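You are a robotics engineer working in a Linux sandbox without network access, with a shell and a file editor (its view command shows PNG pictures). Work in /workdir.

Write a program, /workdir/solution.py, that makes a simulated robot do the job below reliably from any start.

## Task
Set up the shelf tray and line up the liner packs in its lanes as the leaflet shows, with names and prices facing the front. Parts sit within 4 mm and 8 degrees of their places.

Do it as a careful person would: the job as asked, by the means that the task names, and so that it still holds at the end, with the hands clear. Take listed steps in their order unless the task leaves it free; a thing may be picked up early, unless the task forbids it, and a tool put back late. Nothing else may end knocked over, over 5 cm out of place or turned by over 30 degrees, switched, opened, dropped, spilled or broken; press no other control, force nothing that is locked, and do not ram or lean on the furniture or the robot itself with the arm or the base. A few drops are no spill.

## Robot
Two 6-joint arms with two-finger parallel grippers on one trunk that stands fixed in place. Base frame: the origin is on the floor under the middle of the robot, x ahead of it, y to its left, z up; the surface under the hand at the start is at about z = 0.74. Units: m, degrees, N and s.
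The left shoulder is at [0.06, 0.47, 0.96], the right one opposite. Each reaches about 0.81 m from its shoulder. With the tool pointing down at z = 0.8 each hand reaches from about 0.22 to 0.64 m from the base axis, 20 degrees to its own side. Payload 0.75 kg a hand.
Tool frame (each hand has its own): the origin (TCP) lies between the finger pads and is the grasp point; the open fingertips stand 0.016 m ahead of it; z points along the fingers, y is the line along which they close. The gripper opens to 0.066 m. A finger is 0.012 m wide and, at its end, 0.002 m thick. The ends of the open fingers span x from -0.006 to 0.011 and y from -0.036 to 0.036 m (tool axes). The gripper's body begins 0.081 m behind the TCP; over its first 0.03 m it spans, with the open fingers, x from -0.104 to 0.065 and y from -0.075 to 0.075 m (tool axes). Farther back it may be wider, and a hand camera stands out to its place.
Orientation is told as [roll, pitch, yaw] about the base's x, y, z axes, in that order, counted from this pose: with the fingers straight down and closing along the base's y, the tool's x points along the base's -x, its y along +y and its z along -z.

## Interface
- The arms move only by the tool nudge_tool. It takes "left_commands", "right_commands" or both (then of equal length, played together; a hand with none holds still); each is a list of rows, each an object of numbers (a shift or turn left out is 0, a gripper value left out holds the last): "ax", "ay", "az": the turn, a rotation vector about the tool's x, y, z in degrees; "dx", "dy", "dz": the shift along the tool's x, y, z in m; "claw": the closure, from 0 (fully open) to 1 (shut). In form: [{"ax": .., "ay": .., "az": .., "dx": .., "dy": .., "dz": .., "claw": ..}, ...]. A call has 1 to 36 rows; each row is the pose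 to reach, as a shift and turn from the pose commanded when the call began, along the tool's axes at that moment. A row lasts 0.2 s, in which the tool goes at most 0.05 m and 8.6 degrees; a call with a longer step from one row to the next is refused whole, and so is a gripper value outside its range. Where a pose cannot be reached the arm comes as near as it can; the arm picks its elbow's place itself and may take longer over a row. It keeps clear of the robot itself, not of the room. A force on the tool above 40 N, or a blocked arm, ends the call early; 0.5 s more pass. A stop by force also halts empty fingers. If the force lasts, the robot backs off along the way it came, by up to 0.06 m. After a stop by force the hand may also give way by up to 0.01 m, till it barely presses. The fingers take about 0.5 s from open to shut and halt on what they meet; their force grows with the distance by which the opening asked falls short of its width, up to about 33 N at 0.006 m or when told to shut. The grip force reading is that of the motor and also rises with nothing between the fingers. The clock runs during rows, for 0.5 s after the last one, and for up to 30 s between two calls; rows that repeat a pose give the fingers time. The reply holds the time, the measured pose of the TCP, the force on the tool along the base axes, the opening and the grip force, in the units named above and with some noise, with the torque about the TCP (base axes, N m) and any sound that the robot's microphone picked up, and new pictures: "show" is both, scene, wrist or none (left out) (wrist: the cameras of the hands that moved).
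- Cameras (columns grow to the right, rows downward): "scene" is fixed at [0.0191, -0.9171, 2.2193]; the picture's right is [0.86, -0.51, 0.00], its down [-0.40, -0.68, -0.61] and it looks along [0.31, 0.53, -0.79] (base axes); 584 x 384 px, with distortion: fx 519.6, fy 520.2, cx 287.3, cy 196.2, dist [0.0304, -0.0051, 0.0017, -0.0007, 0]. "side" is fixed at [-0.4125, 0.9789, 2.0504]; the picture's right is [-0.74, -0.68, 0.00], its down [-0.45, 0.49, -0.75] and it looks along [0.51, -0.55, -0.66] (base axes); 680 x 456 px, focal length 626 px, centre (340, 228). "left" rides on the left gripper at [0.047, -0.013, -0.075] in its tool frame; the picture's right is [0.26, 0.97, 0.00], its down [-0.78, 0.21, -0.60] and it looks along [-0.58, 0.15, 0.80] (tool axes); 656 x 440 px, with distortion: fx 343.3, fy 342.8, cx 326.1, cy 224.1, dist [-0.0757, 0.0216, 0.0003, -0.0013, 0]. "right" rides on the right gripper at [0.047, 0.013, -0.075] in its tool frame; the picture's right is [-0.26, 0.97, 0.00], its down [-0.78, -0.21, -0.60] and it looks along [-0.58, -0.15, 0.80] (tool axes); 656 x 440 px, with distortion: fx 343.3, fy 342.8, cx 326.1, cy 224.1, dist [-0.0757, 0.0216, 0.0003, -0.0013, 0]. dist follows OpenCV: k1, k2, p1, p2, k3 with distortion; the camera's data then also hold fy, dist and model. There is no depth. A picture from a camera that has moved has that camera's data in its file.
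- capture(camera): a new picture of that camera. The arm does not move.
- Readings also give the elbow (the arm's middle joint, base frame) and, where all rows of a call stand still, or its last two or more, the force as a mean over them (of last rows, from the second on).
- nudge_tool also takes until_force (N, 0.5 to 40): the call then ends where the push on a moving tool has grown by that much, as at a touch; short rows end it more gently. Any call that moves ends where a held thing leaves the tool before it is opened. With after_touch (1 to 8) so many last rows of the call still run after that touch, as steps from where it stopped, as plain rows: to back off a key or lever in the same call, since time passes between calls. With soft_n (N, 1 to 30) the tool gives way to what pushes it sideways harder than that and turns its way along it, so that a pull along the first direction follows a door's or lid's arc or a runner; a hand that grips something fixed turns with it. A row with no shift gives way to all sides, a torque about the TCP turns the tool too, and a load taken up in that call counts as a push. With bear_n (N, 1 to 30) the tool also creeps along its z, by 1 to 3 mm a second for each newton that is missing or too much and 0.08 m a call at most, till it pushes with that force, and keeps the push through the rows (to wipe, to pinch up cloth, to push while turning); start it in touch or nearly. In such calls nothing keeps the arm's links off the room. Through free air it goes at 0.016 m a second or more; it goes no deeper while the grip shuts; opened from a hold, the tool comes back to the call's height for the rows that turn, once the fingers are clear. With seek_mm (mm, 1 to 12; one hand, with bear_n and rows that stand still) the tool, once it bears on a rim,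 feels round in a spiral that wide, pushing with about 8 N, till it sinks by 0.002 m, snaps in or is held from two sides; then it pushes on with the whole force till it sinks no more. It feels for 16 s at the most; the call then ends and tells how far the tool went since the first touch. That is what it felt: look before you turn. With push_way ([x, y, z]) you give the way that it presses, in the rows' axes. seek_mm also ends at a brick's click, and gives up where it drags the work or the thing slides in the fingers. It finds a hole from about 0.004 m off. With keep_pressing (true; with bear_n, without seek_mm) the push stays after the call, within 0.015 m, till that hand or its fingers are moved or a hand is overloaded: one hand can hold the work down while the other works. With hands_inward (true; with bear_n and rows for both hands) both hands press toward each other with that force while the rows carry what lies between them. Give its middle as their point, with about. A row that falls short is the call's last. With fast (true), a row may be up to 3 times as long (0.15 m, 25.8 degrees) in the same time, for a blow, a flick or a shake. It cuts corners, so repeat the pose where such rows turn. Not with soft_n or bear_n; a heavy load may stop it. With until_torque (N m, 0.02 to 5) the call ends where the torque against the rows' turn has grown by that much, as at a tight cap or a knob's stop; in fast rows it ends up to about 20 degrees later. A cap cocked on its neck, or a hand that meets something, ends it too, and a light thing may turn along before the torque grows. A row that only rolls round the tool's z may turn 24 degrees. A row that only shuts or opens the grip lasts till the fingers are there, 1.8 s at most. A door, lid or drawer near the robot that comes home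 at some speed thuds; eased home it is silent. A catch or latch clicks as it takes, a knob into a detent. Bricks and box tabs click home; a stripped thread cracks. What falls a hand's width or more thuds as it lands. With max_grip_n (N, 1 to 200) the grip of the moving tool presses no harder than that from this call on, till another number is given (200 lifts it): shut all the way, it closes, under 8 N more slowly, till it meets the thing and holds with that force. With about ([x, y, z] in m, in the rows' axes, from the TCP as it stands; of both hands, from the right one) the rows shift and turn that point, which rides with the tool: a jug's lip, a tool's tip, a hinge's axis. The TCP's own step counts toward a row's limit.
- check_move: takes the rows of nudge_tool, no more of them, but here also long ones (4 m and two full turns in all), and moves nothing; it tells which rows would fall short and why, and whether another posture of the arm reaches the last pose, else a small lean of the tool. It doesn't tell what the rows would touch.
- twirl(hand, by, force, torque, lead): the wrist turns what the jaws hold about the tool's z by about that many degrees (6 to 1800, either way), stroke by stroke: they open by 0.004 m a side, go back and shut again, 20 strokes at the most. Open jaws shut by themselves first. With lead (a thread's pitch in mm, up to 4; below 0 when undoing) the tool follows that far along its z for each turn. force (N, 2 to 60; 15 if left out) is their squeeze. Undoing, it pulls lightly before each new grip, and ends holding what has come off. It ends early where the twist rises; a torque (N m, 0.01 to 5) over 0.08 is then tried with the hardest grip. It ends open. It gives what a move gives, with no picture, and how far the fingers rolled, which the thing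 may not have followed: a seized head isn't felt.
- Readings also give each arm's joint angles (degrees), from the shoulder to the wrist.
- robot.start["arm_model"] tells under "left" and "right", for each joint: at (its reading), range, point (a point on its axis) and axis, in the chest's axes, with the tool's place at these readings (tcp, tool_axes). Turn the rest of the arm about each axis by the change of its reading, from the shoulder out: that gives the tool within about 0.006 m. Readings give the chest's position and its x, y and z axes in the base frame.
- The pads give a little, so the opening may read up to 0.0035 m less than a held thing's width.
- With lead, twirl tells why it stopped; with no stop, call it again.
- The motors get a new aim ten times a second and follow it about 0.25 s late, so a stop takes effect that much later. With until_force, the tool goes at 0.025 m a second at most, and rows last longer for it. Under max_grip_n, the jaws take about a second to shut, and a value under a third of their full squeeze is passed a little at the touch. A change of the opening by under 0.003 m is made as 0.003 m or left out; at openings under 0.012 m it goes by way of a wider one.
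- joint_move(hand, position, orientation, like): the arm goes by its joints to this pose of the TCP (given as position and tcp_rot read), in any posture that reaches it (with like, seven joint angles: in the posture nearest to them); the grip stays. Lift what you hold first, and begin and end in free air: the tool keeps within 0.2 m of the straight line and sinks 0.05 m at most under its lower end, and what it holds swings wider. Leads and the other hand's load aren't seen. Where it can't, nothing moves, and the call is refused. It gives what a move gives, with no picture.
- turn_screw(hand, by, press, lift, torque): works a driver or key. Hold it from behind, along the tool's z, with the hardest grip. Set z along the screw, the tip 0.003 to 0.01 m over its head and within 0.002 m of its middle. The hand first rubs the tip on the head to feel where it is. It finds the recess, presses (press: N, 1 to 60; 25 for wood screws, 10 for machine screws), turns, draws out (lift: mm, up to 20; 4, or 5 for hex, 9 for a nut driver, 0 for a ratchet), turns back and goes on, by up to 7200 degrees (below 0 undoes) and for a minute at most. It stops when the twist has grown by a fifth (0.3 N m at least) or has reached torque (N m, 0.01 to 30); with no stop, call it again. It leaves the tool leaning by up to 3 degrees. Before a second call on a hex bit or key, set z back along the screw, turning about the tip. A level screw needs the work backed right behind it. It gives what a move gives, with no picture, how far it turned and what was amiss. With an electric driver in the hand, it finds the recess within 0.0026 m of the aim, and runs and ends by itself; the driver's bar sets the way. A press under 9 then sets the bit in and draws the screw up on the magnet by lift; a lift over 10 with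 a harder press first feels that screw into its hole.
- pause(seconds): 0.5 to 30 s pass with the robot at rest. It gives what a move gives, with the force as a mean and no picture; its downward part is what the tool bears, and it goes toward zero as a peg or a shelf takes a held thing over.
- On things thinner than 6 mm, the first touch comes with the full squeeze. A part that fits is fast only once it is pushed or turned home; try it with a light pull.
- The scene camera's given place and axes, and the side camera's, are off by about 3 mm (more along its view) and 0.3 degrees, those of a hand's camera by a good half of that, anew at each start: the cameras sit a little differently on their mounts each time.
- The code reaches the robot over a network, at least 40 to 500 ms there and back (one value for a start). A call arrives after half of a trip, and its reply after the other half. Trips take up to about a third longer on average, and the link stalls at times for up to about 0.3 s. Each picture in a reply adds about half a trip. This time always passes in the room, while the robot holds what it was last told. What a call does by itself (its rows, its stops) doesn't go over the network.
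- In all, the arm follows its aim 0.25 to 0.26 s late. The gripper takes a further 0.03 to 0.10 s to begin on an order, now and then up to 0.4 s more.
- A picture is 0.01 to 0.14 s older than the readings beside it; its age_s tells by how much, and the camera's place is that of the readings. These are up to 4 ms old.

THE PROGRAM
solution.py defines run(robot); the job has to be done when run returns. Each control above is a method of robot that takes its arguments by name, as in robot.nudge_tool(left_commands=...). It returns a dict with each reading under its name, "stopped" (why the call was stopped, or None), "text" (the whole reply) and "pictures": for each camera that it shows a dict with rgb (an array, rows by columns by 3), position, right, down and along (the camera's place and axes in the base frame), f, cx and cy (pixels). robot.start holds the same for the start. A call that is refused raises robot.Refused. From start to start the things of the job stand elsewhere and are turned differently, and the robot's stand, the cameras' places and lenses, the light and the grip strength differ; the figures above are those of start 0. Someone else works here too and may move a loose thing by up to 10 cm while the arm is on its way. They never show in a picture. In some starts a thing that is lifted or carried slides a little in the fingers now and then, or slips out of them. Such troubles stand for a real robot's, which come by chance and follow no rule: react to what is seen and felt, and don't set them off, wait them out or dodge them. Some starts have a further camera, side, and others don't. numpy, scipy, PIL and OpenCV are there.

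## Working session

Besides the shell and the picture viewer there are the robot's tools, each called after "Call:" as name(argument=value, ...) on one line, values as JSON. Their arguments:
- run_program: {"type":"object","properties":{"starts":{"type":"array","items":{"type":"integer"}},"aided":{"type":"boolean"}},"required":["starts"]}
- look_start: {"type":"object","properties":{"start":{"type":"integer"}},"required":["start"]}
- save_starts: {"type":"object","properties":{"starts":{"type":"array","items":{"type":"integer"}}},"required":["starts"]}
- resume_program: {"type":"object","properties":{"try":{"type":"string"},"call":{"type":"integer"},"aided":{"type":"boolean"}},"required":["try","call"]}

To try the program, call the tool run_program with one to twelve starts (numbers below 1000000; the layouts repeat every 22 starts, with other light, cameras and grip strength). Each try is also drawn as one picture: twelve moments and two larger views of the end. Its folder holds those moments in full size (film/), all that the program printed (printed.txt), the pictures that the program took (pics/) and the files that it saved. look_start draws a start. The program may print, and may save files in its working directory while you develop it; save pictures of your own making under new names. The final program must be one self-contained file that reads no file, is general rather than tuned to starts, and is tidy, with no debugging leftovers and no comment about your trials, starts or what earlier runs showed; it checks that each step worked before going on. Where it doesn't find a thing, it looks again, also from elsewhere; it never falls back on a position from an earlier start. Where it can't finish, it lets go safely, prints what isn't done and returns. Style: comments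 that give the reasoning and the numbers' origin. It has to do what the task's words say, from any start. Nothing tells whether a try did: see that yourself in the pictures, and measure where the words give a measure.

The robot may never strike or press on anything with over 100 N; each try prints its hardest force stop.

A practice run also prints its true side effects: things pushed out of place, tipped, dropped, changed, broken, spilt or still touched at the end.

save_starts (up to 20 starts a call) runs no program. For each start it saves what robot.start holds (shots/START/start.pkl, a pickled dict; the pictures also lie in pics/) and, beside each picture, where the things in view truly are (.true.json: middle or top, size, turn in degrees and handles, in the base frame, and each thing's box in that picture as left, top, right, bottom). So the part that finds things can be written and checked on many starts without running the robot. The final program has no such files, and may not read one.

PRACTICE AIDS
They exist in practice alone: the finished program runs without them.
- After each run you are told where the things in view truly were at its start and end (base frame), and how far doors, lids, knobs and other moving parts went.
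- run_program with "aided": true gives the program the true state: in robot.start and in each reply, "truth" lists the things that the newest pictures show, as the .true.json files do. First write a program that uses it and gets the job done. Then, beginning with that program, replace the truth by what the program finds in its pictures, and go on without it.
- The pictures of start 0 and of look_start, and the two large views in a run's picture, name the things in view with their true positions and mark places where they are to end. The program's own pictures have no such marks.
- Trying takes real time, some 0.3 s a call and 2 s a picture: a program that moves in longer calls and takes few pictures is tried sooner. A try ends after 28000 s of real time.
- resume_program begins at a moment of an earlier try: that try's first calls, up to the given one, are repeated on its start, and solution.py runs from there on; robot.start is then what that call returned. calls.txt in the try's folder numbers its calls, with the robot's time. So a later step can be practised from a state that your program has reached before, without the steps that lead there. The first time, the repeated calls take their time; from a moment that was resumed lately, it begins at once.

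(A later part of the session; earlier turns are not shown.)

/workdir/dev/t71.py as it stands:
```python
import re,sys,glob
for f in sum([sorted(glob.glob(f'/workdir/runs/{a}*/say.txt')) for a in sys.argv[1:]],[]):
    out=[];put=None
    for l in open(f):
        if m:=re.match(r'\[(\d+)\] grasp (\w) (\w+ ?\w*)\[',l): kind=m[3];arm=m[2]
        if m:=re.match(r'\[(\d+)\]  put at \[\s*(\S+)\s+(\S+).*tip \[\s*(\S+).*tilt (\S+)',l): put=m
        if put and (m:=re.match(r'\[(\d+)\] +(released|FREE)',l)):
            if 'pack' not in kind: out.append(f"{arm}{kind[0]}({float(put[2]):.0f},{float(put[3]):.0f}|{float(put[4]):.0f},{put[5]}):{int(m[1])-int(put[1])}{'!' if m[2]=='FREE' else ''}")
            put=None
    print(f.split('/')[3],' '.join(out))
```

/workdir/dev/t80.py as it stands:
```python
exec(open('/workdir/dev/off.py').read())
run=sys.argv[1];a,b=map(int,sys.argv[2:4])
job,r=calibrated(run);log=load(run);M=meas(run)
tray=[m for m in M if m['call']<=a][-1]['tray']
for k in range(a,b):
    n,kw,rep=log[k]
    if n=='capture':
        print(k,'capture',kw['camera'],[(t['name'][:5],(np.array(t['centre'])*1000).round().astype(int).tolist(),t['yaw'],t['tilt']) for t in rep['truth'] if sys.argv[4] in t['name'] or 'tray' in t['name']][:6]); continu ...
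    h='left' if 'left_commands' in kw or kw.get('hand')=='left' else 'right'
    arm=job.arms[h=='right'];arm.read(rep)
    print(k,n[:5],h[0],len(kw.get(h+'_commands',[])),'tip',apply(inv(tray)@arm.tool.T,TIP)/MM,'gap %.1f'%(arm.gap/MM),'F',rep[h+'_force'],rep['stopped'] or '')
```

Call:
run_program(starts=[20,22,37,38,39,40,41,42,43,44,55,77], aided=true)

```text
start 20: the program ran to its end; ended at 1946 s after 784 calls; force stops 0; side effects: none; picture: runs/037_start20/film.png
truly, at the start (base frame, m): lane divider middle [0.588, -0.11, 0.769], turned -90.0 degrees; lane divider middle [0.588, -0.16, 0.769], turned -90.0 degrees; lane divider middle [0.588, -0.21, 0.769], turned -90.0 degrees; tall back plate middle [0.588, -0.264, 0.783], turned 0.0 degrees; low front fence middle [0.588, -0.32, 0.767], turned 0.0 degrees; plain liner pack middle [0.658, 0.425, 0.778], turned -86.0 degrees; plain liner pack middle [0.658, 0.215, 0.778], turned -86.0 degrees; plain liner pack middle [0.553, 0.32, 0.778], turned -90.0 degrees; plain liner pack middle [0.448, 0.32, 0.778], turned -93.0 degrees; price ticket middle [0.418, -0.26, 0.766], turned -90.0 degrees; rose liner pack middle [0.658, 0.32, 0.778], turned -96.0 degrees; rose liner pack middle [0.553, 0.425, 0.778], turned -92.0 degrees; rose liner pack middle [0.553, 0.215, 0.778], turned -91.0 degrees; rose liner pack middle [0.448, 0.215, 0.778], turned -96.0 degrees; price ticket middle [0.418, -0.15, 0.766], turned -90.0 degrees
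truly, at the end (base frame, m): lane divider middle [0.558, 0.136, 0.775], turned 90.0 degrees; lane divider middle [0.558, 0.049, 0.775], turned -90.0 degrees; lane divider middle [0.558, -0.039, 0.775], turned -90.0 degrees; tall back plate middle [0.687, 0.048, 0.789], turned 90.0 degrees; low front fence middle [0.43, 0.049, 0.773], turned 90.0 degrees; plain liner pack middle [0.528, 0.091, 0.784], turned -89.0 degrees; plain liner pack middle [0.469, 0.091, 0.784], turned -89.0 degrees; plain liner pack middle [0.589, 0.091, 0.784], turned -90.0 degrees; plain liner pack middle [0.647, 0.091, 0.784], turned -89.0 degrees; price ticket middle [0.414, 0.092, 0.772], turned -90.0 degrees; rose liner pack middle [0.471, 0.004, 0.784], turned -90.0 degrees; rose liner pack middle [0.648, 0.005, 0.784], turned -90.0 degrees; rose liner pack middle [0.528, 0.004, 0.784], turned -90.0 degrees; rose liner pack middle [0.588, 0.003, 0.784], turned -90.0 degrees; price ticket middle [0.414, 0.005, 0.772], turned -90.0 degrees; security tag middle [0.248, -0.64, 0.75], turned -110.0 degrees
All parts are in their places.
calls 784 time 1945.4 cpu 73

start 22: the program ran to its end; ended at 2359 s after 967 calls; force stops 0; side effects: none; picture: runs/037_start22/film.png
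truly, at the start (base frame, m): lane divider middle [0.588, -0.11, 0.769], turned -90.0 degrees; lane divider middle [0.588, -0.16, 0.769], turned -90.0 degrees; lane divider middle [0.588, -0.21, 0.769], turned -90.0 degrees; tall back plate middle [0.588, -0.263, 0.783], turned 0.0 degrees; low front fence middle [0.588, -0.32, 0.767], turned 0.0 degrees; plain liner pack middle [0.641, 0.423, 0.778], turned -109.0 degrees; plain liner pack middle [0.658, 0.215, 0.778], turned -86.0 degrees; plain liner pack middle [0.553, 0.32, 0.778], turned -90.0 degrees; plain liner pack middle [0.434, 0.328, 0.778], turned 33.0 degrees; price ticket middle [0.418, -0.26, 0.766], turned -90.0 degrees; rose liner pack middle [0.658, 0.32, 0.778], turned -96.0 degrees; rose liner pack middle [0.553, 0.425, 0.778], turned -92.0 degrees; rose liner pack middle [0.553, 0.215, 0.778], turned -91.0 degrees; rose liner pack middle [0.448, 0.215, 0.778], turned -96.0 degrees; price ticket middle [0.418, -0.15, 0.766], turned -90.0 degrees; security tag middle [0.248, -0.64, 0.75], turned -110.0 degrees
truly, at the end (base frame, m): lane divider middle [0.561, 0.05, 0.775], turned -90.0 degrees; lane divider middle [0.561, 0.137, 0.775], turned -90.0 degrees; lane divider middle [0.56, -0.039, 0.775], turned -90.0 degrees; tall back plate middle [0.689, 0.049, 0.789], turned 90.0 degrees; low front fence middle [0.432, 0.05, 0.773], turned 90.0 degrees; plain liner pack middle [0.531, 0.091, 0.784], turned -90.0 degrees; plain liner pack middle [0.473, 0.092, 0.784], turned -89.0 degrees; plain liner pack middle [0.588, 0.093, 0.784], turned -90.0 degrees; plain liner pack middle [0.646, 0.093, 0.784], turned -89.0 degrees; price ticket middle [0.416, 0.093, 0.772], turned -90.0 degrees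; rose liner pack middle [0.472, 0.004, 0.784], turned -90.0 degrees; rose liner pack middle [0.647, 0.004, 0.784], turned -90.0 degrees; rose liner pack middle [0.531, 0.007, 0.784], turned -90.0 degrees; rose liner pack middle [0.591, 0.005, 0.784], turned -90.0 degrees; price ticket middle [0.416, 0.006, 0.772], turned -90.0 degrees; security tag middle [0.248, -0.64, 0.75], turned -110.0 degrees
[296] FREE HANDS after Stuck("the divider doesn't go down")
[339] FORGET divider[595,-102,753,1] held
All parts are in their places.
calls 967 time 2358.4 cpu 100

start 37: the program ran to its end; ended at 1917 s after 770 calls; force stops 0; side effects: none; picture: runs/037_start37/film.png
truly, at the start (base frame, m): lane divider middle [0.588, -0.11, 0.769], turned -90.0 degrees; lane divider middle [0.588, -0.16, 0.769], turned -90.0 degrees; lane divider middle [0.588, -0.21, 0.769], turned -90.0 degrees; tall back plate middle [0.588, -0.264, 0.783], turned 0.0 degrees; low front fence middle [0.588, -0.32, 0.767], turned 0.0 degrees; plain liner pack middle [0.658, 0.425, 0.778], turned -86.0 degrees; plain liner pack middle [0.658, 0.215, 0.778], turned -86.0 degrees; plain liner pack middle [0.553, 0.32, 0.778], turned -90.0 degrees; plain liner pack middle [0.448, 0.32, 0.778], turned -93.0 degrees; price ticket middle [0.418, -0.26, 0.766], turned -90.0 degrees; rose liner pack middle [0.658, 0.32, 0.778], turned -96.0 degrees; rose liner pack middle [0.553, 0.425, 0.778], turned -92.0 degrees; rose liner pack middle [0.572, 0.224, 0.778], turned 176.0 degrees; rose liner pack middle [0.448, 0.215, 0.778], turned -96.0 degrees; price ticket middle [0.418, -0.15, 0.766], turned -90.0 degrees; shelf tray middle [0.55, 0.05, 0.757], turned -90.0 degrees
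truly, at the end (base frame, m): lane divider middle [0.557, 0.049, 0.775], turned -90.0 degrees; lane divider middle [0.556, -0.039, 0.775], turned -90.0 degrees; lane divider middle [0.558, 0.137, 0.775], turned -90.0 degrees; tall back plate middle [0.686, 0.047, 0.789], turned 90.0 degrees; low front fence middle [0.429, 0.05, 0.773], turned 90.0 degrees; plain liner pack middle [0.527, 0.091, 0.784], turned -90.0 degrees; plain liner pack middle [0.467, 0.093, 0.784], turned -90.0 degrees; plain liner pack middle [0.645, 0.091, 0.784], turned -90.0 degrees; plain liner pack middle [0.586, 0.093, 0.784], turned -90.0 degrees; price ticket middle [0.413, 0.093, 0.772], turned -90.0 degrees; rose liner pack middle [0.468, 0.005, 0.784], turned -90.0 degrees; rose liner pack middle [0.646, 0.004, 0.784], turned -90.0 degrees; rose liner pack middle [0.585, 0.002, 0.784], turned -90.0 degrees; rose liner pack middle [0.526, 0.004, 0.784], turned -90.0 degrees; price ticket middle [0.413, 0.007, 0.772], turned -90.0 degrees; security tag middle [0.248, -0.64, 0.75], turned -110.0 degrees
All parts are in their places.
calls 770 time 1916.9 cpu 81

start 38: the program ran to its end; ended at 1778 s after 750 calls; force stops 0; side effects: none; picture: runs/037_start38/film.png
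truly, at the start (base frame, m): lane divider middle [0.588, -0.11, 0.769], turned -90.0 degrees; lane divider middle [0.588, -0.16, 0.769], turned -90.0 degrees; lane divider middle [0.588, -0.21, 0.769], turned -90.0 degrees; tall back plate middle [0.588, -0.263, 0.783], turned 0.0 degrees; low front fence middle [0.588, -0.32, 0.767], turned 0.0 degrees; plain liner pack middle [0.658, 0.425, 0.778], turned -86.0 degrees; plain liner pack middle [0.658, 0.215, 0.778], turned -86.0 degrees; plain liner pack middle [0.535, 0.329, 0.778], turned 11.0 degrees; plain liner pack middle [0.448, 0.32, 0.778], turned -93.0 degrees; price ticket middle [0.418, -0.26, 0.766], turned -90.0 degrees; rose liner pack middle [0.658, 0.32, 0.778], turned -96.0 degrees; rose liner pack middle [0.553, 0.425, 0.778], turned -92.0 degrees; rose liner pack middle [0.551, 0.241, 0.778], turned -7.0 degrees; rose liner pack middle [0.447, 0.226, 0.778], turned -104.0 degrees; price ticket middle [0.418, -0.15, 0.766], turned -90.0 degrees; shelf tray middle [0.55, 0.05, 0.757], turned -90.0 degrees
truly, at the end (base frame, m): lane divider middle [0.56, 0.14, 0.775], turned 90.0 degrees; lane divider middle [0.558, 0.052, 0.775], turned -90.0 degrees; lane divider middle [0.558, -0.036, 0.775], turned -90.0 degrees; tall back plate middle [0.688, 0.051, 0.789], turned 90.0 degrees; low front fence middle [0.431, 0.052, 0.773], turned 90.0 degrees; plain liner pack middle [0.531, 0.096, 0.784], turned -90.0 degrees; plain liner pack middle [0.473, 0.096, 0.784], turned -90.0 degrees; plain liner pack middle [0.588, 0.096, 0.784], turned -90.0 degrees; plain liner pack middle [0.647, 0.094, 0.784], turned -90.0 degrees; price ticket middle [0.416, 0.098, 0.772], turned -90.0 degrees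; rose liner pack middle [0.47, 0.008, 0.784], turned -90.0 degrees; rose liner pack middle [0.59, 0.006, 0.784], turned -91.0 degrees; rose liner pack middle [0.529, 0.009, 0.784], turned -90.0 degrees; rose liner pack middle [0.646, 0.006, 0.784], turned -90.0 degrees; price ticket middle [0.415, 0.009, 0.772], turned -90.0 degrees; security tag middle [0.248, -0.64, 0.75], turned -110.0 degrees
All parts are in their places.
calls 750 time 1777.5 cpu 76

start 39: the program ran to its end; ended at 2036 s after 834 calls; force stops 0; side effects: none; picture: runs/037_start39/film.png
truly, at the start (base frame, m): lane divider middle [0.588, -0.11, 0.769], turned -90.0 degrees; lane divider middle [0.588, -0.16, 0.769], turned -90.0 degrees; lane divider middle [0.588, -0.21, 0.769], turned -90.0 degrees; tall back plate middle [0.588, -0.264, 0.783], turned 0.0 degrees; low front fence middle [0.588, -0.32, 0.767], turned 0.0 degrees; plain liner pack middle [0.641, 0.413, 0.778], turned 152.0 degrees; plain liner pack middle [0.658, 0.215, 0.778], turned -86.0 degrees; plain liner pack middle [0.553, 0.32, 0.778], turned -90.0 degrees; plain liner pack middle [0.448, 0.32, 0.778], turned -93.0 degrees; price ticket middle [0.418, -0.26, 0.766], turned -90.0 degrees; rose liner pack middle [0.658, 0.32, 0.778], turned -96.0 degrees; rose liner pack middle [0.553, 0.425, 0.778], turned -92.0 degrees; rose liner pack middle [0.567, 0.221, 0.778], turned -20.0 degrees; rose liner pack middle [0.448, 0.215, 0.778], turned -96.0 degrees; price ticket middle [0.418, -0.15, 0.766], turned -90.0 degrees; shelf tray middle [0.55, 0.05, 0.757], turned -90.0 degrees
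truly, at the end (base frame, m): lane divider middle [0.558, 0.047, 0.775], turned -90.0 degrees; lane divider middle [0.557, -0.04, 0.775], turned -90.0 degrees; lane divider middle [0.559, 0.135, 0.775], turned -90.0 degrees; tall back plate middle [0.687, 0.046, 0.789], turned 90.0 degrees; low front fence middle [0.43, 0.049, 0.773], turned 90.0 degrees; plain liner pack middle [0.53, 0.091, 0.784], turned -90.0 degrees; plain liner pack middle [0.469, 0.091, 0.784], turned -90.0 degrees; plain liner pack middle [0.588, 0.091, 0.784], turned -90.0 degrees; plain liner pack middle [0.646, 0.091, 0.784], turned -90.0 degrees; price ticket middle [0.415, 0.092, 0.772], turned -90.0 degrees; rose liner pack middle [0.469, 0.006, 0.784], turned -90.0 degrees; rose liner pack middle [0.588, 0.002, 0.784], turned -90.0 degrees; rose liner pack middle [0.528, 0.003, 0.784], turned -90.0 degrees; rose liner pack middle [0.646, 0.003, 0.784], turned -90.0 degrees; price ticket middle [0.415, 0.005, 0.772], turned -90.0 degrees; security tag middle [0.248, -0.64, 0.75], turned -110.0 degrees
All parts are in their places.
calls 834 time 2035.4 cpu 92

start 40: the program ran to its end; ended at 2110 s after 937 calls; force stops 0; side effects: none; picture: runs/037_start40/film.png
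truly, at the start (base frame, m): lane divider middle [0.588, -0.16, 0.769], turned -90.0 degrees; lane divider middle [0.588, -0.21, 0.769], turned -90.0 degrees; lane divider middle [0.588, -0.26, 0.769], turned -90.0 degrees; tall back plate middle [0.588, -0.314, 0.783], turned 0.0 degrees; low front fence middle [0.588, -0.37, 0.767], turned 0.0 degrees; plain liner pack middle [0.652, 0.363, 0.778], turned -37.0 degrees; plain liner pack middle [0.658, 0.165, 0.778], turned -86.0 degrees; plain liner pack middle [0.553, 0.27, 0.778], turned -90.0 degrees; plain liner pack middle [0.448, 0.27, 0.778], turned -93.0 degrees; price ticket middle [0.418, -0.31, 0.766], turned -90.0 degrees; rose liner pack middle [0.674, 0.259, 0.778], turned 168.0 degrees; rose liner pack middle [0.553, 0.375, 0.778], turned -92.0 degrees; rose liner pack middle [0.553, 0.165, 0.778], turned -91.0 degrees; rose liner pack middle [0.448, 0.165, 0.778], turned -96.0 degrees; price ticket middle [0.418, -0.2, 0.766], turned -90.0 degrees; shelf tray middle [0.55, 0.0, 0.757], turned -90.0 degrees
truly, at the end (base frame, m): lane divider middle [0.559, 0.09, 0.775], turned -90.0 degrees; lane divider middle [0.56, 0.003, 0.775], turned -90.0 degrees; lane divider middle [0.561, -0.085, 0.775], turned 90.0 degrees; tall back plate middle [0.688, 0.004, 0.789], turned 90.0 degrees; low front fence middle [0.431, 0.001, 0.773], turned 90.0 degrees; plain liner pack middle [0.53, 0.046, 0.784], turned -89.0 degrees; plain liner pack middle [0.469, 0.046, 0.784], turned -89.0 degrees; plain liner pack middle [0.589, 0.045, 0.784], turned -89.0 degrees; plain liner pack middle [0.648, 0.046, 0.784], turned -89.0 degrees; price ticket middle [0.415, 0.046, 0.772], turned -89.0 degrees;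 rose liner pack middle [0.473, -0.042, 0.784], turned -89.0 degrees; rose liner pack middle [0.648, -0.042, 0.784], turned -90.0 degrees; rose liner pack middle [0.589, -0.043, 0.784], turned -89.0 degrees; rose liner pack middle [0.531, -0.043, 0.784], turned -89.0 degrees; price ticket middle [0.416, -0.042, 0.772], turned -90.0 degrees; security tag middle [0.248, -0.69, 0.75], turned -110.0 degrees
[369] !! stopped: stopped in row 3 (left hand): the held thing left the tool; the commanded pose is now the measured one
[369] FORGET plain pack[630,325,833,-43] held
solution.py:2029: RuntimeWarning: invalid value encountered in arcsin
  def grip_text(G): return f'tip {apply(G,TIP)/MM} tilt {np.degrees(np.arctan2(G[0,2],-G[2,2])):.0f} lean {np.degrees(np.arcsin(G[2,1])):.0f} cam {G[2,0]:.1f}'
[436] !! stopped: stopped in row 8 (left hand): the held thing left the tool; the commanded pose is now the measured one
[436] FORGET plain pack[433,294,769,-91] held
All parts are in their places.
calls 937 time 2109.5 cpu 92

start 41: the program ran to its end; ended at 1879 s after 789 calls; force stops 0; side effects: none; picture: runs/037_start41/film.png
truly, at the start (base frame, m): lane divider middle [0.588, -0.16, 0.769], turned -90.0 degrees; lane divider middle [0.588, -0.21, 0.769], turned -90.0 degrees; lane divider middle [0.588, -0.26, 0.769], turned -90.0 degrees; tall back plate middle [0.588, -0.314, 0.783], turned 0.0 degrees; low front fence middle [0.588, -0.37, 0.767], turned 0.0 degrees; plain liner pack middle [0.658, 0.375, 0.778], turned -86.0 degrees; plain liner pack middle [0.658, 0.165, 0.778], turned -86.0 degrees; plain liner pack middle [0.539, 0.26, 0.778], turned -140.0 degrees; plain liner pack middle [0.448, 0.27, 0.778], turned -93.0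 degrees; price ticket middle [0.418, -0.31, 0.766], turned -90.0 degrees; rose liner pack middle [0.658, 0.27, 0.778], turned -96.0 degrees; rose liner pack middle [0.548, 0.392, 0.778], turned -64.0 degrees; rose liner pack middle [0.553, 0.165, 0.778], turned -91.0 degrees; rose liner pack middle [0.448, 0.165, 0.778], turned -96.0 degrees; price ticket middle [0.418, -0.2, 0.766], turned -90.0 degrees; shelf tray middle [0.55, 0.0, 0.757], turned -90.0 degrees
truly, at the end (base frame, m): lane divider middle [0.557, 0.088, 0.775], turned -90.0 degrees; lane divider middle [0.557, 0.0, 0.775], turned -90.0 degrees; lane divider middle [0.556, -0.088, 0.775], turned -90.0 degrees; tall back plate middle [0.686, 0.0, 0.789], turned 90.0 degrees; low front fence middle [0.429, -0.001, 0.773], turned 90.0 degrees; plain liner pack middle [0.528, 0.044, 0.784], turned -90.0 degrees; plain liner pack middle [0.468, 0.043, 0.784], turned -89.0 degrees; plain liner pack middle [0.586, 0.043, 0.784], turned -90.0 degrees; plain liner pack middle [0.644, 0.043, 0.784], turned -89.0 degrees; price ticket middle [0.413, 0.044, 0.772], turned -90.0 degrees; rose liner pack middle [0.468, -0.042, 0.784], turned -89.0 degrees; rose liner pack middle [0.645, -0.044, 0.784], turned -90.0 degrees; rose liner pack middle [0.585, -0.046, 0.784], turned -90.0 degrees; rose liner pack middle [0.527, -0.044, 0.784], turned -90.0 degrees; price ticket middle [0.413, -0.044, 0.772], turned -90.0 degrees; security tag middle [0.248, -0.69, 0.75], turned -110.0 degrees
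All parts are in their places.
calls 789 time 1878.9 cpu 76

start 42: the program ran to its end; ended at 2053 s after 802 calls; force stops 0; side effects: none; picture: runs/037_start42/film.png
truly, at the start (base frame, m): lane divider middle [0.588, -0.11, 0.769], turned -90.0 degrees; lane divider middle [0.588, -0.16, 0.769], turned -90.0 degrees; lane divider middle [0.588, -0.21, 0.769], turned -90.0 degrees; tall back plate middle [0.588, -0.264, 0.783], turned 0.0 degrees; low front fence middle [0.588, -0.32, 0.767], turned 0.0 degrees; plain liner pack middle [0.658, 0.425, 0.778], turned -86.0 degrees; plain liner pack middle [0.658, 0.215, 0.778], turned -86.0 degrees; plain liner pack middle [0.553, 0.32, 0.778], turned -90.0 degrees; plain liner pack middle [0.448, 0.32, 0.778], turned -93.0 degrees; price ticket middle [0.418, -0.26, 0.766], turned -90.0 degrees; rose liner pack middle [0.658, 0.32, 0.778], turned -96.0 degrees; rose liner pack middle [0.553, 0.425, 0.778], turned -92.0 degrees; rose liner pack middle [0.553, 0.215, 0.778], turned -91.0 degrees; rose liner pack middle [0.448, 0.215, 0.778], turned -96.0 degrees; price ticket middle [0.418, -0.15, 0.766], turned -90.0 degrees; shelf tray middle [0.55, 0.05, 0.757], turned -90.0 degrees
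truly, at the end (base frame, m): lane divider middle [0.558, 0.138, 0.775], turned 90.0 degrees; lane divider middle [0.558, 0.049, 0.775], turned -90.0 degrees; lane divider middle [0.557, -0.039, 0.775], turned -90.0 degrees; tall back plate middle [0.687, 0.048, 0.789], turned 90.0 degrees; low front fence middle [0.43, 0.048, 0.773], turned 90.0 degrees; plain liner pack middle [0.528, 0.093, 0.784], turned -89.0 degrees; plain liner pack middle [0.469, 0.092, 0.784], turned -89.0 degrees; plain liner pack middle [0.646, 0.093, 0.784], turned -89.0 degrees; plain liner pack middle [0.587, 0.093, 0.784], turned -89.0 degrees; price ticket middle [0.414, 0.092, 0.772], turned -90.0 degrees; rose liner pack middle [0.47, 0.003, 0.784], turned -90.0 degrees; rose liner pack middle [0.528, 0.005, 0.784], turned -90.0 degrees; rose liner pack middle [0.646, 0.005, 0.784], turned -91.0 degrees; rose liner pack middle [0.587, 0.004, 0.784], turned -89.0 degrees; price ticket middle [0.414, 0.006, 0.772], turned -90.0 degrees; security tag middle [0.248, -0.64, 0.75], turned -110.0 degrees
All parts are in their places.
calls 802 time 2052.4 cpu 81

start 43: the program ran to its end; ended at 2052 s after 895 calls; force stops 0; side effects: none; picture: runs/037_start43/film.png
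truly, at the start (base frame, m): lane divider middle [0.588, -0.11, 0.769], turned -90.0 degrees; lane divider middle [0.588, -0.16, 0.769], turned -90.0 degrees; lane divider middle [0.588, -0.21, 0.769], turned -90.0 degrees; tall back plate middle [0.588, -0.264, 0.783], turned 0.0 degrees; low front fence middle [0.588, -0.32, 0.767], turned 0.0 degrees; plain liner pack middle [0.658, 0.425, 0.778], turned -86.0 degrees; plain liner pack middle [0.658, 0.215, 0.778], turned -86.0 degrees; plain liner pack middle [0.553, 0.32, 0.778], turned -90.0 degrees; plain liner pack middle [0.448, 0.32, 0.778], turned -93.0 degrees; price ticket middle [0.418, -0.26, 0.766], turned -90.0 degrees; rose liner pack middle [0.658, 0.32, 0.778], turned -96.0 degrees; rose liner pack middle [0.553, 0.425, 0.778], turned -92.0 degrees; rose liner pack middle [0.553, 0.215, 0.778], turned -91.0 degrees; rose liner pack middle [0.448, 0.215, 0.778], turned -96.0 degrees; price ticket middle [0.418, -0.15, 0.766], turned -90.0 degrees; shelf tray middle [0.55, 0.05, 0.757], turned -90.0 degrees
truly, at the end (base frame, m): lane divider middle [0.561, 0.138, 0.775], turned -90.0 degrees; lane divider middle [0.56, 0.051, 0.775], turned -90.0 degrees; lane divider middle [0.561, -0.037, 0.775], turned -90.0 degrees; tall back plate middle [0.689, 0.05, 0.789], turned 90.0 degrees; low front fence middle [0.432, 0.051, 0.773], turned 90.0 degrees; plain liner pack middle [0.53, 0.095, 0.784], turned -89.0 degrees; plain liner pack middle [0.472, 0.095, 0.784], turned -89.0 degrees; plain liner pack middle [0.589, 0.095, 0.784], turned -89.0 degrees; plain liner pack middle [0.648, 0.094, 0.784], turned -90.0 degrees; price ticket middle [0.417, 0.094, 0.772], turned -90.0 degrees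; rose liner pack middle [0.589, 0.005, 0.784], turned -90.0 degrees; rose liner pack middle [0.648, 0.006, 0.784], turned -90.0 degrees; rose liner pack middle [0.472, 0.007, 0.784], turned -90.0 degrees; rose liner pack middle [0.53, 0.005, 0.784], turned -90.0 degrees; price ticket middle [0.417, 0.007, 0.772], turned -90.0 degrees; security tag middle [0.248, -0.64, 0.75], turned -110.0 degrees
[391] FORGET plain pack[651,210,748,-86] 
[446] FORGET rose pack[425,301,748,180] 
[446] FORGET rose pack[440,211,748,-97] 
[446] FORGET rose pack[546,422,748,-92] 
[446] FORGET rose pack[472,390,748,90] 
[446] FORGET plain pack[615,119,748,-84] 
[446] FREE HANDS after Stuck('the plain pack is out of reach')
All parts are in their places.
calls 895 time 2052.3 cpu 132

start 44: the program ran to its end; ended at 2131 s after 890 calls; force stops 0; side effects: none; picture: runs/037_start44/film.png
truly, at the start (base frame, m): lane divider middle [0.588, -0.11, 0.769], turned -90.0 degrees; lane divider middle [0.588, -0.16, 0.769], turned -90.0 degrees; lane divider middle [0.588, -0.21, 0.769], turned -90.0 degrees; tall back plate middle [0.588, -0.263, 0.783], turned 0.0 degrees; low front fence middle [0.588, -0.32, 0.767], turned 0.0 degrees; plain liner pack middle [0.641, 0.423, 0.778], turned -109.0 degrees; plain liner pack middle [0.658, 0.215, 0.778], turned -86.0 degrees; plain liner pack middle [0.553, 0.32, 0.778], turned -90.0 degrees; plain liner pack middle [0.434, 0.328, 0.778], turned 33.0 degrees; price ticket middle [0.418, -0.26, 0.766], turned -90.0 degrees; rose liner pack middle [0.658, 0.32, 0.778], turned -96.0 degrees; rose liner pack middle [0.553, 0.425, 0.778], turned -92.0 degrees; rose liner pack middle [0.553, 0.215, 0.778],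 turned -91.0 degrees; rose liner pack middle [0.448, 0.215, 0.778], turned -96.0 degrees; price ticket middle [0.418, -0.15, 0.766], turned -90.0 degrees; shelf tray middle [0.55, 0.05, 0.757], turned -90.0 degrees
truly, at the end (base frame, m): lane divider middle [0.559, 0.138, 0.775], turned -90.0 degrees; lane divider middle [0.558, 0.05, 0.775], turned -90.0 degrees; lane divider middle [0.56, -0.038, 0.775], turned -90.0 degrees; tall back plate middle [0.688, 0.05, 0.789], turned 90.0 degrees; low front fence middle [0.431, 0.049, 0.773], turned 90.0 degrees; plain liner pack middle [0.529, 0.093, 0.784], turned -89.0 degrees; plain liner pack middle [0.47, 0.092, 0.784], turned -89.0 degrees; plain liner pack middle [0.646, 0.092, 0.784], turned -89.0 degrees; plain liner pack middle [0.588, 0.092, 0.784], turned -89.0 degrees; price ticket middle [0.414, 0.094, 0.772], turned -90.0 degrees; rose liner pack middle [0.47, 0.006, 0.784], turned -90.0 degrees; rose liner pack middle [0.587, 0.006, 0.784], turned -90.0 degrees; rose liner pack middle [0.645, 0.005, 0.784], turned -90.0 degrees; rose liner pack middle [0.529, 0.004, 0.784], turned -90.0 degrees; price ticket middle [0.416, 0.006, 0.772], turned -90.0 degrees; security tag middle [0.248, -0.64, 0.75], turned -110.0 degrees
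[276] FREE HANDS after Stuck("the divider doesn't go down")
All parts are in their places.
calls 890 time 2130.8 cpu 101

start 55: the program ran to its end; ended at 2036 s after 804 calls; force stops 0; side effects: none; picture: runs/037_start55/film.png
truly, at the start (base frame, m): lane divider middle [0.588, -0.21, 0.769], turned -90.0 degrees; lane divider middle [0.588, -0.26, 0.769], turned -90.0 degrees; lane divider middle [0.588, -0.31, 0.769], turned -90.0 degrees; tall back plate middle [0.588, -0.364, 0.783], turned 0.0 degrees; low front fence middle [0.588, -0.42, 0.767], turned 0.0 degrees; plain liner pack middle [0.672, 0.338, 0.778], turned 36.0 degrees; plain liner pack middle [0.658, 0.115, 0.778], turned -86.0 degrees; plain liner pack middle [0.553, 0.22, 0.778], turned -90.0 degrees; plain liner pack middle [0.448, 0.22, 0.778], turned -93.0 degrees; price ticket middle [0.418, -0.36, 0.766], turned -90.0 degrees; rose liner pack middle [0.658, 0.22, 0.778], turned -96.0 degrees; rose liner pack middle [0.553, 0.325, 0.778], turned -92.0 degrees; rose liner pack middle [0.553, 0.115, 0.778], turned -91.0 degrees; rose liner pack middle [0.448, 0.115, 0.778], turned -96.0 degrees; price ticket middle [0.418, -0.25, 0.766], turned -90.0 degrees; shelf tray middle [0.55, -0.05, 0.757], turned -90.0 degrees
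truly, at the end (base frame, m): lane divider middle [0.558, 0.038, 0.775], turned -90.0 degrees; lane divider middle [0.558, -0.138, 0.775], turned -90.0 degrees; lane divider middle [0.559, -0.049, 0.775], turned -90.0 degrees; tall back plate middle [0.687, -0.05, 0.789], turned 90.0 degrees; low front fence middle [0.43, -0.049, 0.773], turned 90.0 degrees; plain liner pack middle [0.527, -0.007, 0.784], turned -90.0 degrees; plain liner pack middle [0.47, -0.006, 0.784], turned -90.0 degrees; plain liner pack middle [0.588, -0.007, 0.784], turned -90.0 degrees; plain liner pack middle [0.647, -0.008, 0.784], turned -90.0 degrees; price ticket middle [0.414, -0.005, 0.772], turned -90.0 degrees; rose liner pack middle [0.586, -0.095, 0.784], turned -90.0 degrees; rose liner pack middle [0.471, -0.096, 0.784], turned -90.0 degrees; rose liner pack middle [0.528, -0.094, 0.784], turned -90.0 degrees; rose liner pack middle [0.645, -0.095, 0.784], turned -90.0 degrees; price ticket middle [0.413, -0.093, 0.772], turned -90.0 degrees; security tag middle [0.248, -0.74, 0.75], turned -110.0 degrees
All parts are in their places.
calls 804 time 2035.9 cpu 79

start 77: the program ran to its end; ended at 1961 s after 839 calls; force stops 0; side effects: none; picture: runs/037_start77/film.png
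truly, at the start (base frame, m): lane divider middle [0.588, -0.21, 0.769], turned -90.0 degrees; lane divider middle [0.588, -0.26, 0.769], turned -90.0 degrees; lane divider middle [0.588, -0.31, 0.769], turned -90.0 degrees; tall back plate middle [0.588, -0.363, 0.783], turned 0.0 degrees; low front fence middle [0.588, -0.42, 0.767], turned 0.0 degrees; plain liner pack middle [0.672, 0.338, 0.778], turned 36.0 degrees; plain liner pack middle [0.658, 0.115, 0.778], turned -86.0 degrees; plain liner pack middle [0.553, 0.22, 0.778], turned -90.0 degrees; plain liner pack middle [0.448, 0.22, 0.778], turned -93.0 degrees; price ticket middle [0.418, -0.36, 0.766], turned -90.0 degrees; rose liner pack middle [0.658, 0.22, 0.778], turned -96.0 degrees; rose liner pack middle [0.553, 0.325, 0.778], turned -92.0 degrees; rose liner pack middle [0.553, 0.115, 0.778], turned -91.0 degrees; rose liner pack middle [0.448, 0.115, 0.778], turned -96.0 degrees; price ticket middle [0.418, -0.25, 0.766], turned -90.0 degrees; shelf tray middle [0.551, -0.05, 0.757], turned -90.0 degrees
truly, at the end (base frame, m): lane divider middle [0.559, 0.037, 0.775], turned -90.0 degrees; lane divider middle [0.558, -0.139, 0.775], turned -90.0 degrees; lane divider middle [0.56, -0.05, 0.775], turned -90.0 degrees; tall back plate middle [0.688, -0.051, 0.789], turned 90.0 degrees; low front fence middle [0.431, -0.051, 0.773], turned 90.0 degrees; plain liner pack middle [0.649, -0.007, 0.784], turned -90.0 degrees; plain liner pack middle [0.471, -0.008, 0.784], turned -89.0 degrees; plain liner pack middle [0.59, -0.008, 0.784], turned -90.0 degrees; plain liner pack middle [0.53, -0.009, 0.784], turned -90.0 degrees; price ticket middle [0.416, -0.006, 0.772], turned -90.0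 degrees; rose liner pack middle [0.589, -0.095, 0.784], turned -90.0 degrees; rose liner pack middle [0.471, -0.095, 0.784], turned -90.0 degrees; rose liner pack middle [0.532, -0.097, 0.784], turned -90.0 degrees; rose liner pack middle [0.648, -0.095, 0.784], turned -90.0 degrees; price ticket middle [0.415, -0.094, 0.772], turned -90.0 degrees; security tag middle [0.248, -0.74, 0.75], turned -110.0 degrees
All parts are in their places.
calls 839 time 1960.8 cpu 87
```

```bash
cd /workdir && f(){ awk -v a=$2 -v b=$3 '{n=substr($1,2,length($1)-2)+0; if(n>=a && n<=b) print}' runs/$1/say.txt | cut -c1-170; }; f 037_start22 150 400; echo; f 037_start44 150 340; python3 dev/t71.py 037 | cut -c1-200
```

```text
[174]   released back plate[574,57,754,91] true-est [-6.9 -6.3  0.4] yaw 90.0 tilt 0
[174] DONE back plate [-0.3 -0.3  0.2  1.1  0.2  0.1]  t 477.1
[174] grasp R divider[594,-155,748,1] tip [ 0.  0. 22.] tilt 18 lean -0 cam 0.3
[186]  put at [  8.  -88.4   5.5] tip [ 0.6  0.  22.9] tilt 18 lean -0 cam 0.3
[206]   released divider[446,-32,754,0] true-est [-7.4 -5.   0.5] yaw -90.0 tilt 0
[206] grasp L divider[446,-32,754,0] tip [-36.8   0.   22. ] tilt 30 lean -0 cam 0.5
[218]  put at [ 7.9 88.4  5.5] tip [-36.7  -0.   23.5] tilt 30 lean -0 cam 0.5
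[234]   released divider[445,145,754,1] true-est [-6.  -6.   0.4] yaw -90.0 tilt 0
[234] DONE divider [ 0.9 -0.1  0.3 -0.3  0.   0.2] TRUE [ 0.  -0.4  0.5] yaw -90.0 tilt 0 t 629.6
[234] grasp R divider[594,-105,748,0] tip [-73.5   0.   22. ] tilt 24 lean -0 cam 0.4
[246]  put at [8.  0.  5.5] tip [-73.8   0.   23.2] tilt 24 lean -0 cam 0.4
[296] FREE HANDS after Stuck("the divider doesn't go down")
[296]  put at [ 156.  -162.2   -0.1] tip [-72.5  -2.6  30.2] tilt 28 lean -2 cam 0.5
[339] FORGET divider[595,-102,753,1] held
[343] survey -> 15 missing []
[343] grasp R divider[597,-105,748,1] tip [-73.5   0.   22. ] tilt 24 lean -0 cam 0.4
[353]  put at [8.  0.  5.5] tip [-73.9  -0.   22.9] tilt 24 lean -0 cam 0.4
[368]   released divider[446,57,754,0] true-est [-6.1 -5.2  0.5] yaw -90.0 tilt 4
[368] DONE divider [ 0.9 -1.   0.3  3.9 -0.1  0. ] TRUE [ 1.  -2.   0.5] yaw -90.0 tilt 4 t 917.2
[368] grasp R divider[594,-205,748,1] tip [ 0.  0. 22.] tilt 18 lean -0 cam 0.3
[379]  put at [  8.  -88.4   5.5] tip [ 0.3  0.  24. ] tilt 18 lean 0 cam 0.3
[394]   released divider[446,-31,754,0] true-est [-6.  -5.   0.5] yaw -90.0 tilt 4
[394] DONE divider [ 0.3 -1.3  0.5  4.2 -0.  -0. ] TRUE [ 1.  -1.6  0.5] yaw -90.0 tilt 4 t 975.6
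[394] grasp L plain pack[439,334,748,33] tip [ 0.  0. 39.] tilt 18 lean -0 cam 0.3

[157]   released back plate[560,37,754,91] true-est [ 6.8 14.4  0.5] yaw 91.0 tilt 0
[157] DONE back plate [-0.4 -0.4  0.3  0.5  0.1  0.1]  t 453.6
[157] grasp R divider[580,-124,748,1] tip [-36.8   0.   22. ] tilt 30 lean -0 cam 0.5
[168]  put at [8.  0.  5.5] tip [-36.5  -0.   22.4] tilt 30 lean 0 cam 0.5
[188]   released divider[431,35,754,1] true-est [ 8.3 15.8  0.5] yaw -90.0 tilt 0
[188] grasp L divider[431,35,754,1] tip [ 0.  0. 22.] tilt 6 lean -0 cam 0.1
[200]  put at [ 8.  88.4  5.5] tip [-0.5 -0.  21.8] tilt 6 lean -0 cam 0.1
[222]   released divider[430,124,754,1] true-est [ 8.4 14.2  0.5] yaw -90.0 tilt 0
[222] DONE divider [ 0.2  0.4 -0.6 -0.3 -0.1  0.2] TRUE [ 0.  -0.4  0.5] yaw -90.0 tilt 0 t 605.9
[222] grasp R divider[581,-174,748,1] tip [-36.8   0.   22. ] tilt 30 lean -0 cam 0.5
[235]  put at [8.  0.  5.5] tip [-36.8  -0.   21.9] tilt 30 lean -0 cam 0.5
[276] FREE HANDS after Stuck("the divider doesn't go down")
[276]  put at [ 155.6 -212.2    1.1] tip [-34.8   0.3  22.3] tilt 20 lean -1 cam 0.3
[295]   released divider[584,-174,748,0] true-est [ 9.4 13.7 -0. ] yaw -90.0 tilt 5
[295] grasp R divider[584,-174,748,0] tip [-36.8   0.   22. ] tilt 30 lean -0 cam 0.5
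[306]  put at [8.  0.  5.5] tip [-36.    0.   22.3] tilt 30 lean 0 cam 0.5
[318]   released divider[430,36,753,1] true-est [ 8.2 14.6  0.6] yaw -90.0 tilt 0
[318] DONE divider [ 0.4  0.3  0.2 -0.5 -0.   0.2] TRUE [-1.   0.   0.5] yaw -90.0 tilt 0 t 821.9
[318] grasp R divider[581,-225,748,1] tip [ 0.  0. 22.] tilt 18 lean -0 cam 0.3
[330]  put at [  8.  -88.4   5.5] tip [ 0.1 -0.  20.4] tilt 18 lean 0 cam 0.3
037_start20 Rb(-122,-0|-29,0):19 Lb(138,0|75,-36):15 Rd(8,0|-37,30):19 Ld(8,88|-1,6):17 Rd(8,0|-36,30):13 Rd(8,-88|-36,0):13 Rf(-122,0|-57,6):13 Rp(-137,-44|0,-12):19 Lp(-137,44|0,12):15 Rr(-137,-44|0
037_start22 Rb(-122,0|-29,-0):18 Lb(138,-0|56,-36):40 Rd(8,-88|1,18):20 Ld(8,88|-37,30):16 Rd(8,0|-74,24):50! Rd(8,0|-74,24):15 Rd(8,-88|0,18):15 Rf(-122,0|-57,12):14 Rp(-137,-44|-0,-12):18 Lp(-137,44
037_start37 Rb(-122,0|-29,-0):19 Lb(138,0|28,-36):16 Rd(8,-88|-37,-0):20 Ld(8,88|-36,24):16 Rd(8,0|-37,30):13 Rd(8,-88|-36,6):12 Rf(-122,0|-57,6):14 Rp(-137,-44|-1,-12):21 Lp(-137,44|-1,12):13 Rr(-137
037_start38 Rb(-122,0|-29,-0):22 Lb(138,0|57,-36):12 Rd(8,0|-37,30):20 Ld(8,88|-1,6):17 Rd(8,-0|-36,30):16 Rd(8,-88|-36,0):11 Rf(-122,0|-58,6):15 Rp(-137,44|-1,-30):15 Rr(-137,-44|0,-12):12
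037_start39 Rb(-122,0|-30,-0):19 Lb(138,-0|57,-24):16 Rd(8,-88|-36,-0):22 Ld(8,88|-37,30):12 Rd(8,-0|-36,36):14 Rd(8,-88|0,18):11 Rf(-122,0|-58,6):15 Rp(-137,-44|-1,-12):17 Lp(-137,44|-0,6):12 Rr(-137
037_start40 Rb(-122,-0|-0,-0):18 Rb(138,0|-56,42):14 Rd(8,-0|-0,18):18 Ld(8,88|-38,12):16 Rd(8,-0|0,18):16 Rd(8,-88|-38,-0):16 Rf(-122,0|-30,6):15 Rp(-137,44|-0,-24):15 Rr(-137,-44|0,-0):12
037_start41 Rb(138,-0|-76,42):41 Rd(8,0|-38,12):21 Ld(8,88|-37,12):14 Rd(8,-0|-37,12):14 Rd(8,-88|-36,0):15 Rf(-122,0|-29,0):13 Rp(-137,44|0,-24):16 Rr(-137,-44|-0,-6):15
037_start42 Rb(-122,0|-28,0):22 Lb(138,0|58,-36):14 Rd(8,0|-37,30):22 Ld(8,88|-0,12):15 Rd(8,0|-36,30):16 Rd(8,-88|-37,-0):15 Rf(-122,-0|-58,6):15 Rp(-137,-44|0,-12):21 Lp(-137,44|0,12):12 Rr(-137,-44
037_start43 Rb(-122,0|-28,0):30 Lb(138,-0|57,-36):15 Rd(8,0|-36,30):22 Ld(8,88|0,6):16 Rd(8,0|-36,30):12 Rd(8,-88|-37,-0):14 Rf(-122,-0|-77,6):12 Rp(-137,-44|-0,-12):19 Lp(-137,44|-1,12):15 Rr(-137,-4
037_start44 Rb(-122,-0|-29,-0):21 Lb(138,0|58,-36):16 Rd(8,0|-36,30):20 Ld(8,88|-0,6):22 Rd(8,0|-37,30):41! Rd(156,-212|-35,20):19 Rd(8,0|-36,30):12 Rd(8,-88|0,18):13 Rf(-122,0|-77,6):14 Rp(-137,-44|-
037_start55 Rb(138,0|-76,24):14 Rd(8,88|-36,30):12 Rd(8,0|-37,-0):13 Rd(8,-88|-37,-0):15 Rf(-122,-0|-0,-0):12 Rp(-137,44|-0,-12):13 Rr(-137,-44|0,0):18
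037_start77 Rb(138,0|-78,24):15 Rd(8,88|-37,30):15 Rd(8,0|-36,0):15 Rd(8,-88|-37,-0):14 Rf(-122,0|-0,0):15 Rp(-137,44|-1,-12):13 Rr(-137,-44|-0,-0):12
```

```bash
cd /workdir && python3 dev/t80.py 037_start44 234 277 "divider" | sed -E "s/\('lane ', \[5[89][0-9], -[12][0-9][0-9], 769\], -90.0, 0\),? ?//g; s/\('lane ', \[4[0-9][0-9], 1[0-9][0-9], 775\], -90.0, 0\),? ?//g" | cut -c1-200
```

```text
234 nudge r 8 tip [ 119.2 -210.8   43.5] gap 1.8 F [5.8, 4.6, -2.9] 
235 nudge r 9 tip [ 119.1 -211.2  108. ] gap 1.8 F [-6.5, -6.7, -2.8] 
236 nudge r 14 tip [-28.7  -0.2 112.2] gap 1.8 F [-7.7, -15.9, -3.7] 
237 nudge r 8 tip [-28.3   0.8  67.7] gap 1.8 F [-5.2, -9.8, -0.6] 
238 nudge l 2 tip [-127.8  449.8  267.2] gap 66.0 F [3.6, -0.7, 3.2] 
239 nudge l 34 tip [105.5  86.8 173.5] gap 66.0 F [-4.7, 0.4, -2.3] 
240 capture left [('lane ', [439, 51, 814], -90.0, 1), ('shelf', [430, 50, 757], -90.0, 0)]
241 nudge r 7 tip [-27.4   0.9  45.6] gap 1.8 F [1.5, 3.3, -1.6] 
242 nudge r 11 tip [-27.4   1.6  31.5] gap 1.8 F [3.5, 12.8, 8.9] 
243 capture left [('lane ', [439, 51, 780], -89.0, 3), ('shelf', [430, 50, 757], -90.0, 0)]
244 nudge r 6 tip [-28.9   1.6  51. ] gap 1.8 F [-6.9, -11.4, -1.8] 
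245 nudge r 5 tip [-28.3   1.6  46.1] gap 1.8 F [-8.5, -17.6, -1.8] 
246 nudge r 5 tip [-27.1   1.2  45.7] gap 1.8 F [-4.2, -9.3, -2.3] 
247 nudge r 11 tip [-27.9   1.4  30.8] gap 1.8 F [-4.7, -6.0, 8.6] 
248 capture left [('lane ', [439, 51, 780], -89.0, 2), ('shelf', [430, 50, 757], -90.0, 0)]
249 nudge r 6 tip [-28.4   1.4  47.8] gap 1.8 F [6.7, 15.0, -1.8] 
250 nudge r 5 tip [-28.    2.1  44.8] gap 1.8 F [-3.1, -8.0, -2.8] 
251 nudge r 5 tip [-26.7   0.7  47. ] gap 1.8 F [-7.5, -17.8, -1.5] 
252 nudge r 5 tip [-27.4   1.7  46. ] gap 1.8 F [7.4, 15.1, -1.1] 
253 nudge r 11 tip [-28.3   1.5  30.4] gap 1.8 F [-15.8, -27.7, 7.5] 
254 capture left [('lane ', [439, 51, 779], -90.0, 2), ('shelf', [430, 50, 757], -90.0, 0)]
255 nudge r 6 tip [-27.1   1.8  49.5] gap 1.8 F [3.1, 6.5, -2.5] 
256 nudge r 5 tip [-27.6   2.   62.4] gap 1.8 F [-3.4, -5.7, -1.8] 
257 nudge l 6 tip [105.3  88.  168.1] gap 66.0 F [3.4, -1.1, -1.3] 
258 capture left [('lane ', [439, 52, 810], -89.0, 2), ('shelf', [430, 51, 757], -90.0, 0)]
259 nudge r 7 tip [-26.8   0.8  46.5] gap 1.8 F [-8.8, -17.4, -2.2] 
260 nudge r 5 tip [-26.7   0.9  46.8] gap 1.8 F [-0.7, -1.8, -1.3] 
261 nudge r 5 tip [-27.7   1.6  44.7] gap 1.8 F [-9.8, -17.7, -1.3] 
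262 nudge r 10 tip [-28.    2.   30.5] gap 1.8 F [-8.6, -12.9, 7.3] 
263 capture left [('lane ', [439, 51, 779], -90.0, 2), ('shelf', [430, 51, 757], -90.0, 0)]
264 nudge r 6 tip [-27.3   1.6  48.3] gap 1.8 F [10.6, 21.1, -2.0] 
265 nudge r 5 tip [-27.7   1.3  45.7] gap 1.8 F [-7.8, -16.6, -2.0] 
266 nudge r 5 tip [-27.3   2.   45.5] gap 1.8 F [-8.6, -18.5, -1.5] 
267 nudge r 11 tip [-26.    2.6  31.5] gap 1.8 F [-8.5, -15.4, 5.0] 
268 capture left [('lane ', [441, 53, 781], -88.0, 3), ('shelf', [431, 51, 757], -90.0, 0)]
269 nudge r 6 tip [-26.7   1.8  48.4] gap 1.8 F [-6.7, -14.6, -2.4] 
270 nudge r 5 tip [-27.2   0.4  43.7] gap 1.8 F [0.7, 1.3, -2.8] 
271 nudge r 5 tip [-27.4   1.2  44.5] gap 1.8 F [10.5, 21.2, -1.9] 
272 nudge r 5 tip [-27.3   0.8  41.5] gap 1.8 F [1.0, 1.1, -2.9] 
273 nudge r 5 tip [-27.    1.   44.6] gap 1.8 F [-5.5, -10.1, -2.0] 
274 nudge r 11 tip [-24.8   2.1  31.2] gap 1.8 F [-10.6, -18.9, 5.9] 
275 capture left [('lane ', [442, 52, 781], -89.0, 3), ('shelf', [431, 51, 757], -90.0, 0)]
276 nudge r 6 tip [-26.6   2.7  49. ] gap 1.8 F [11.0, 21.1, -1.6] 
```

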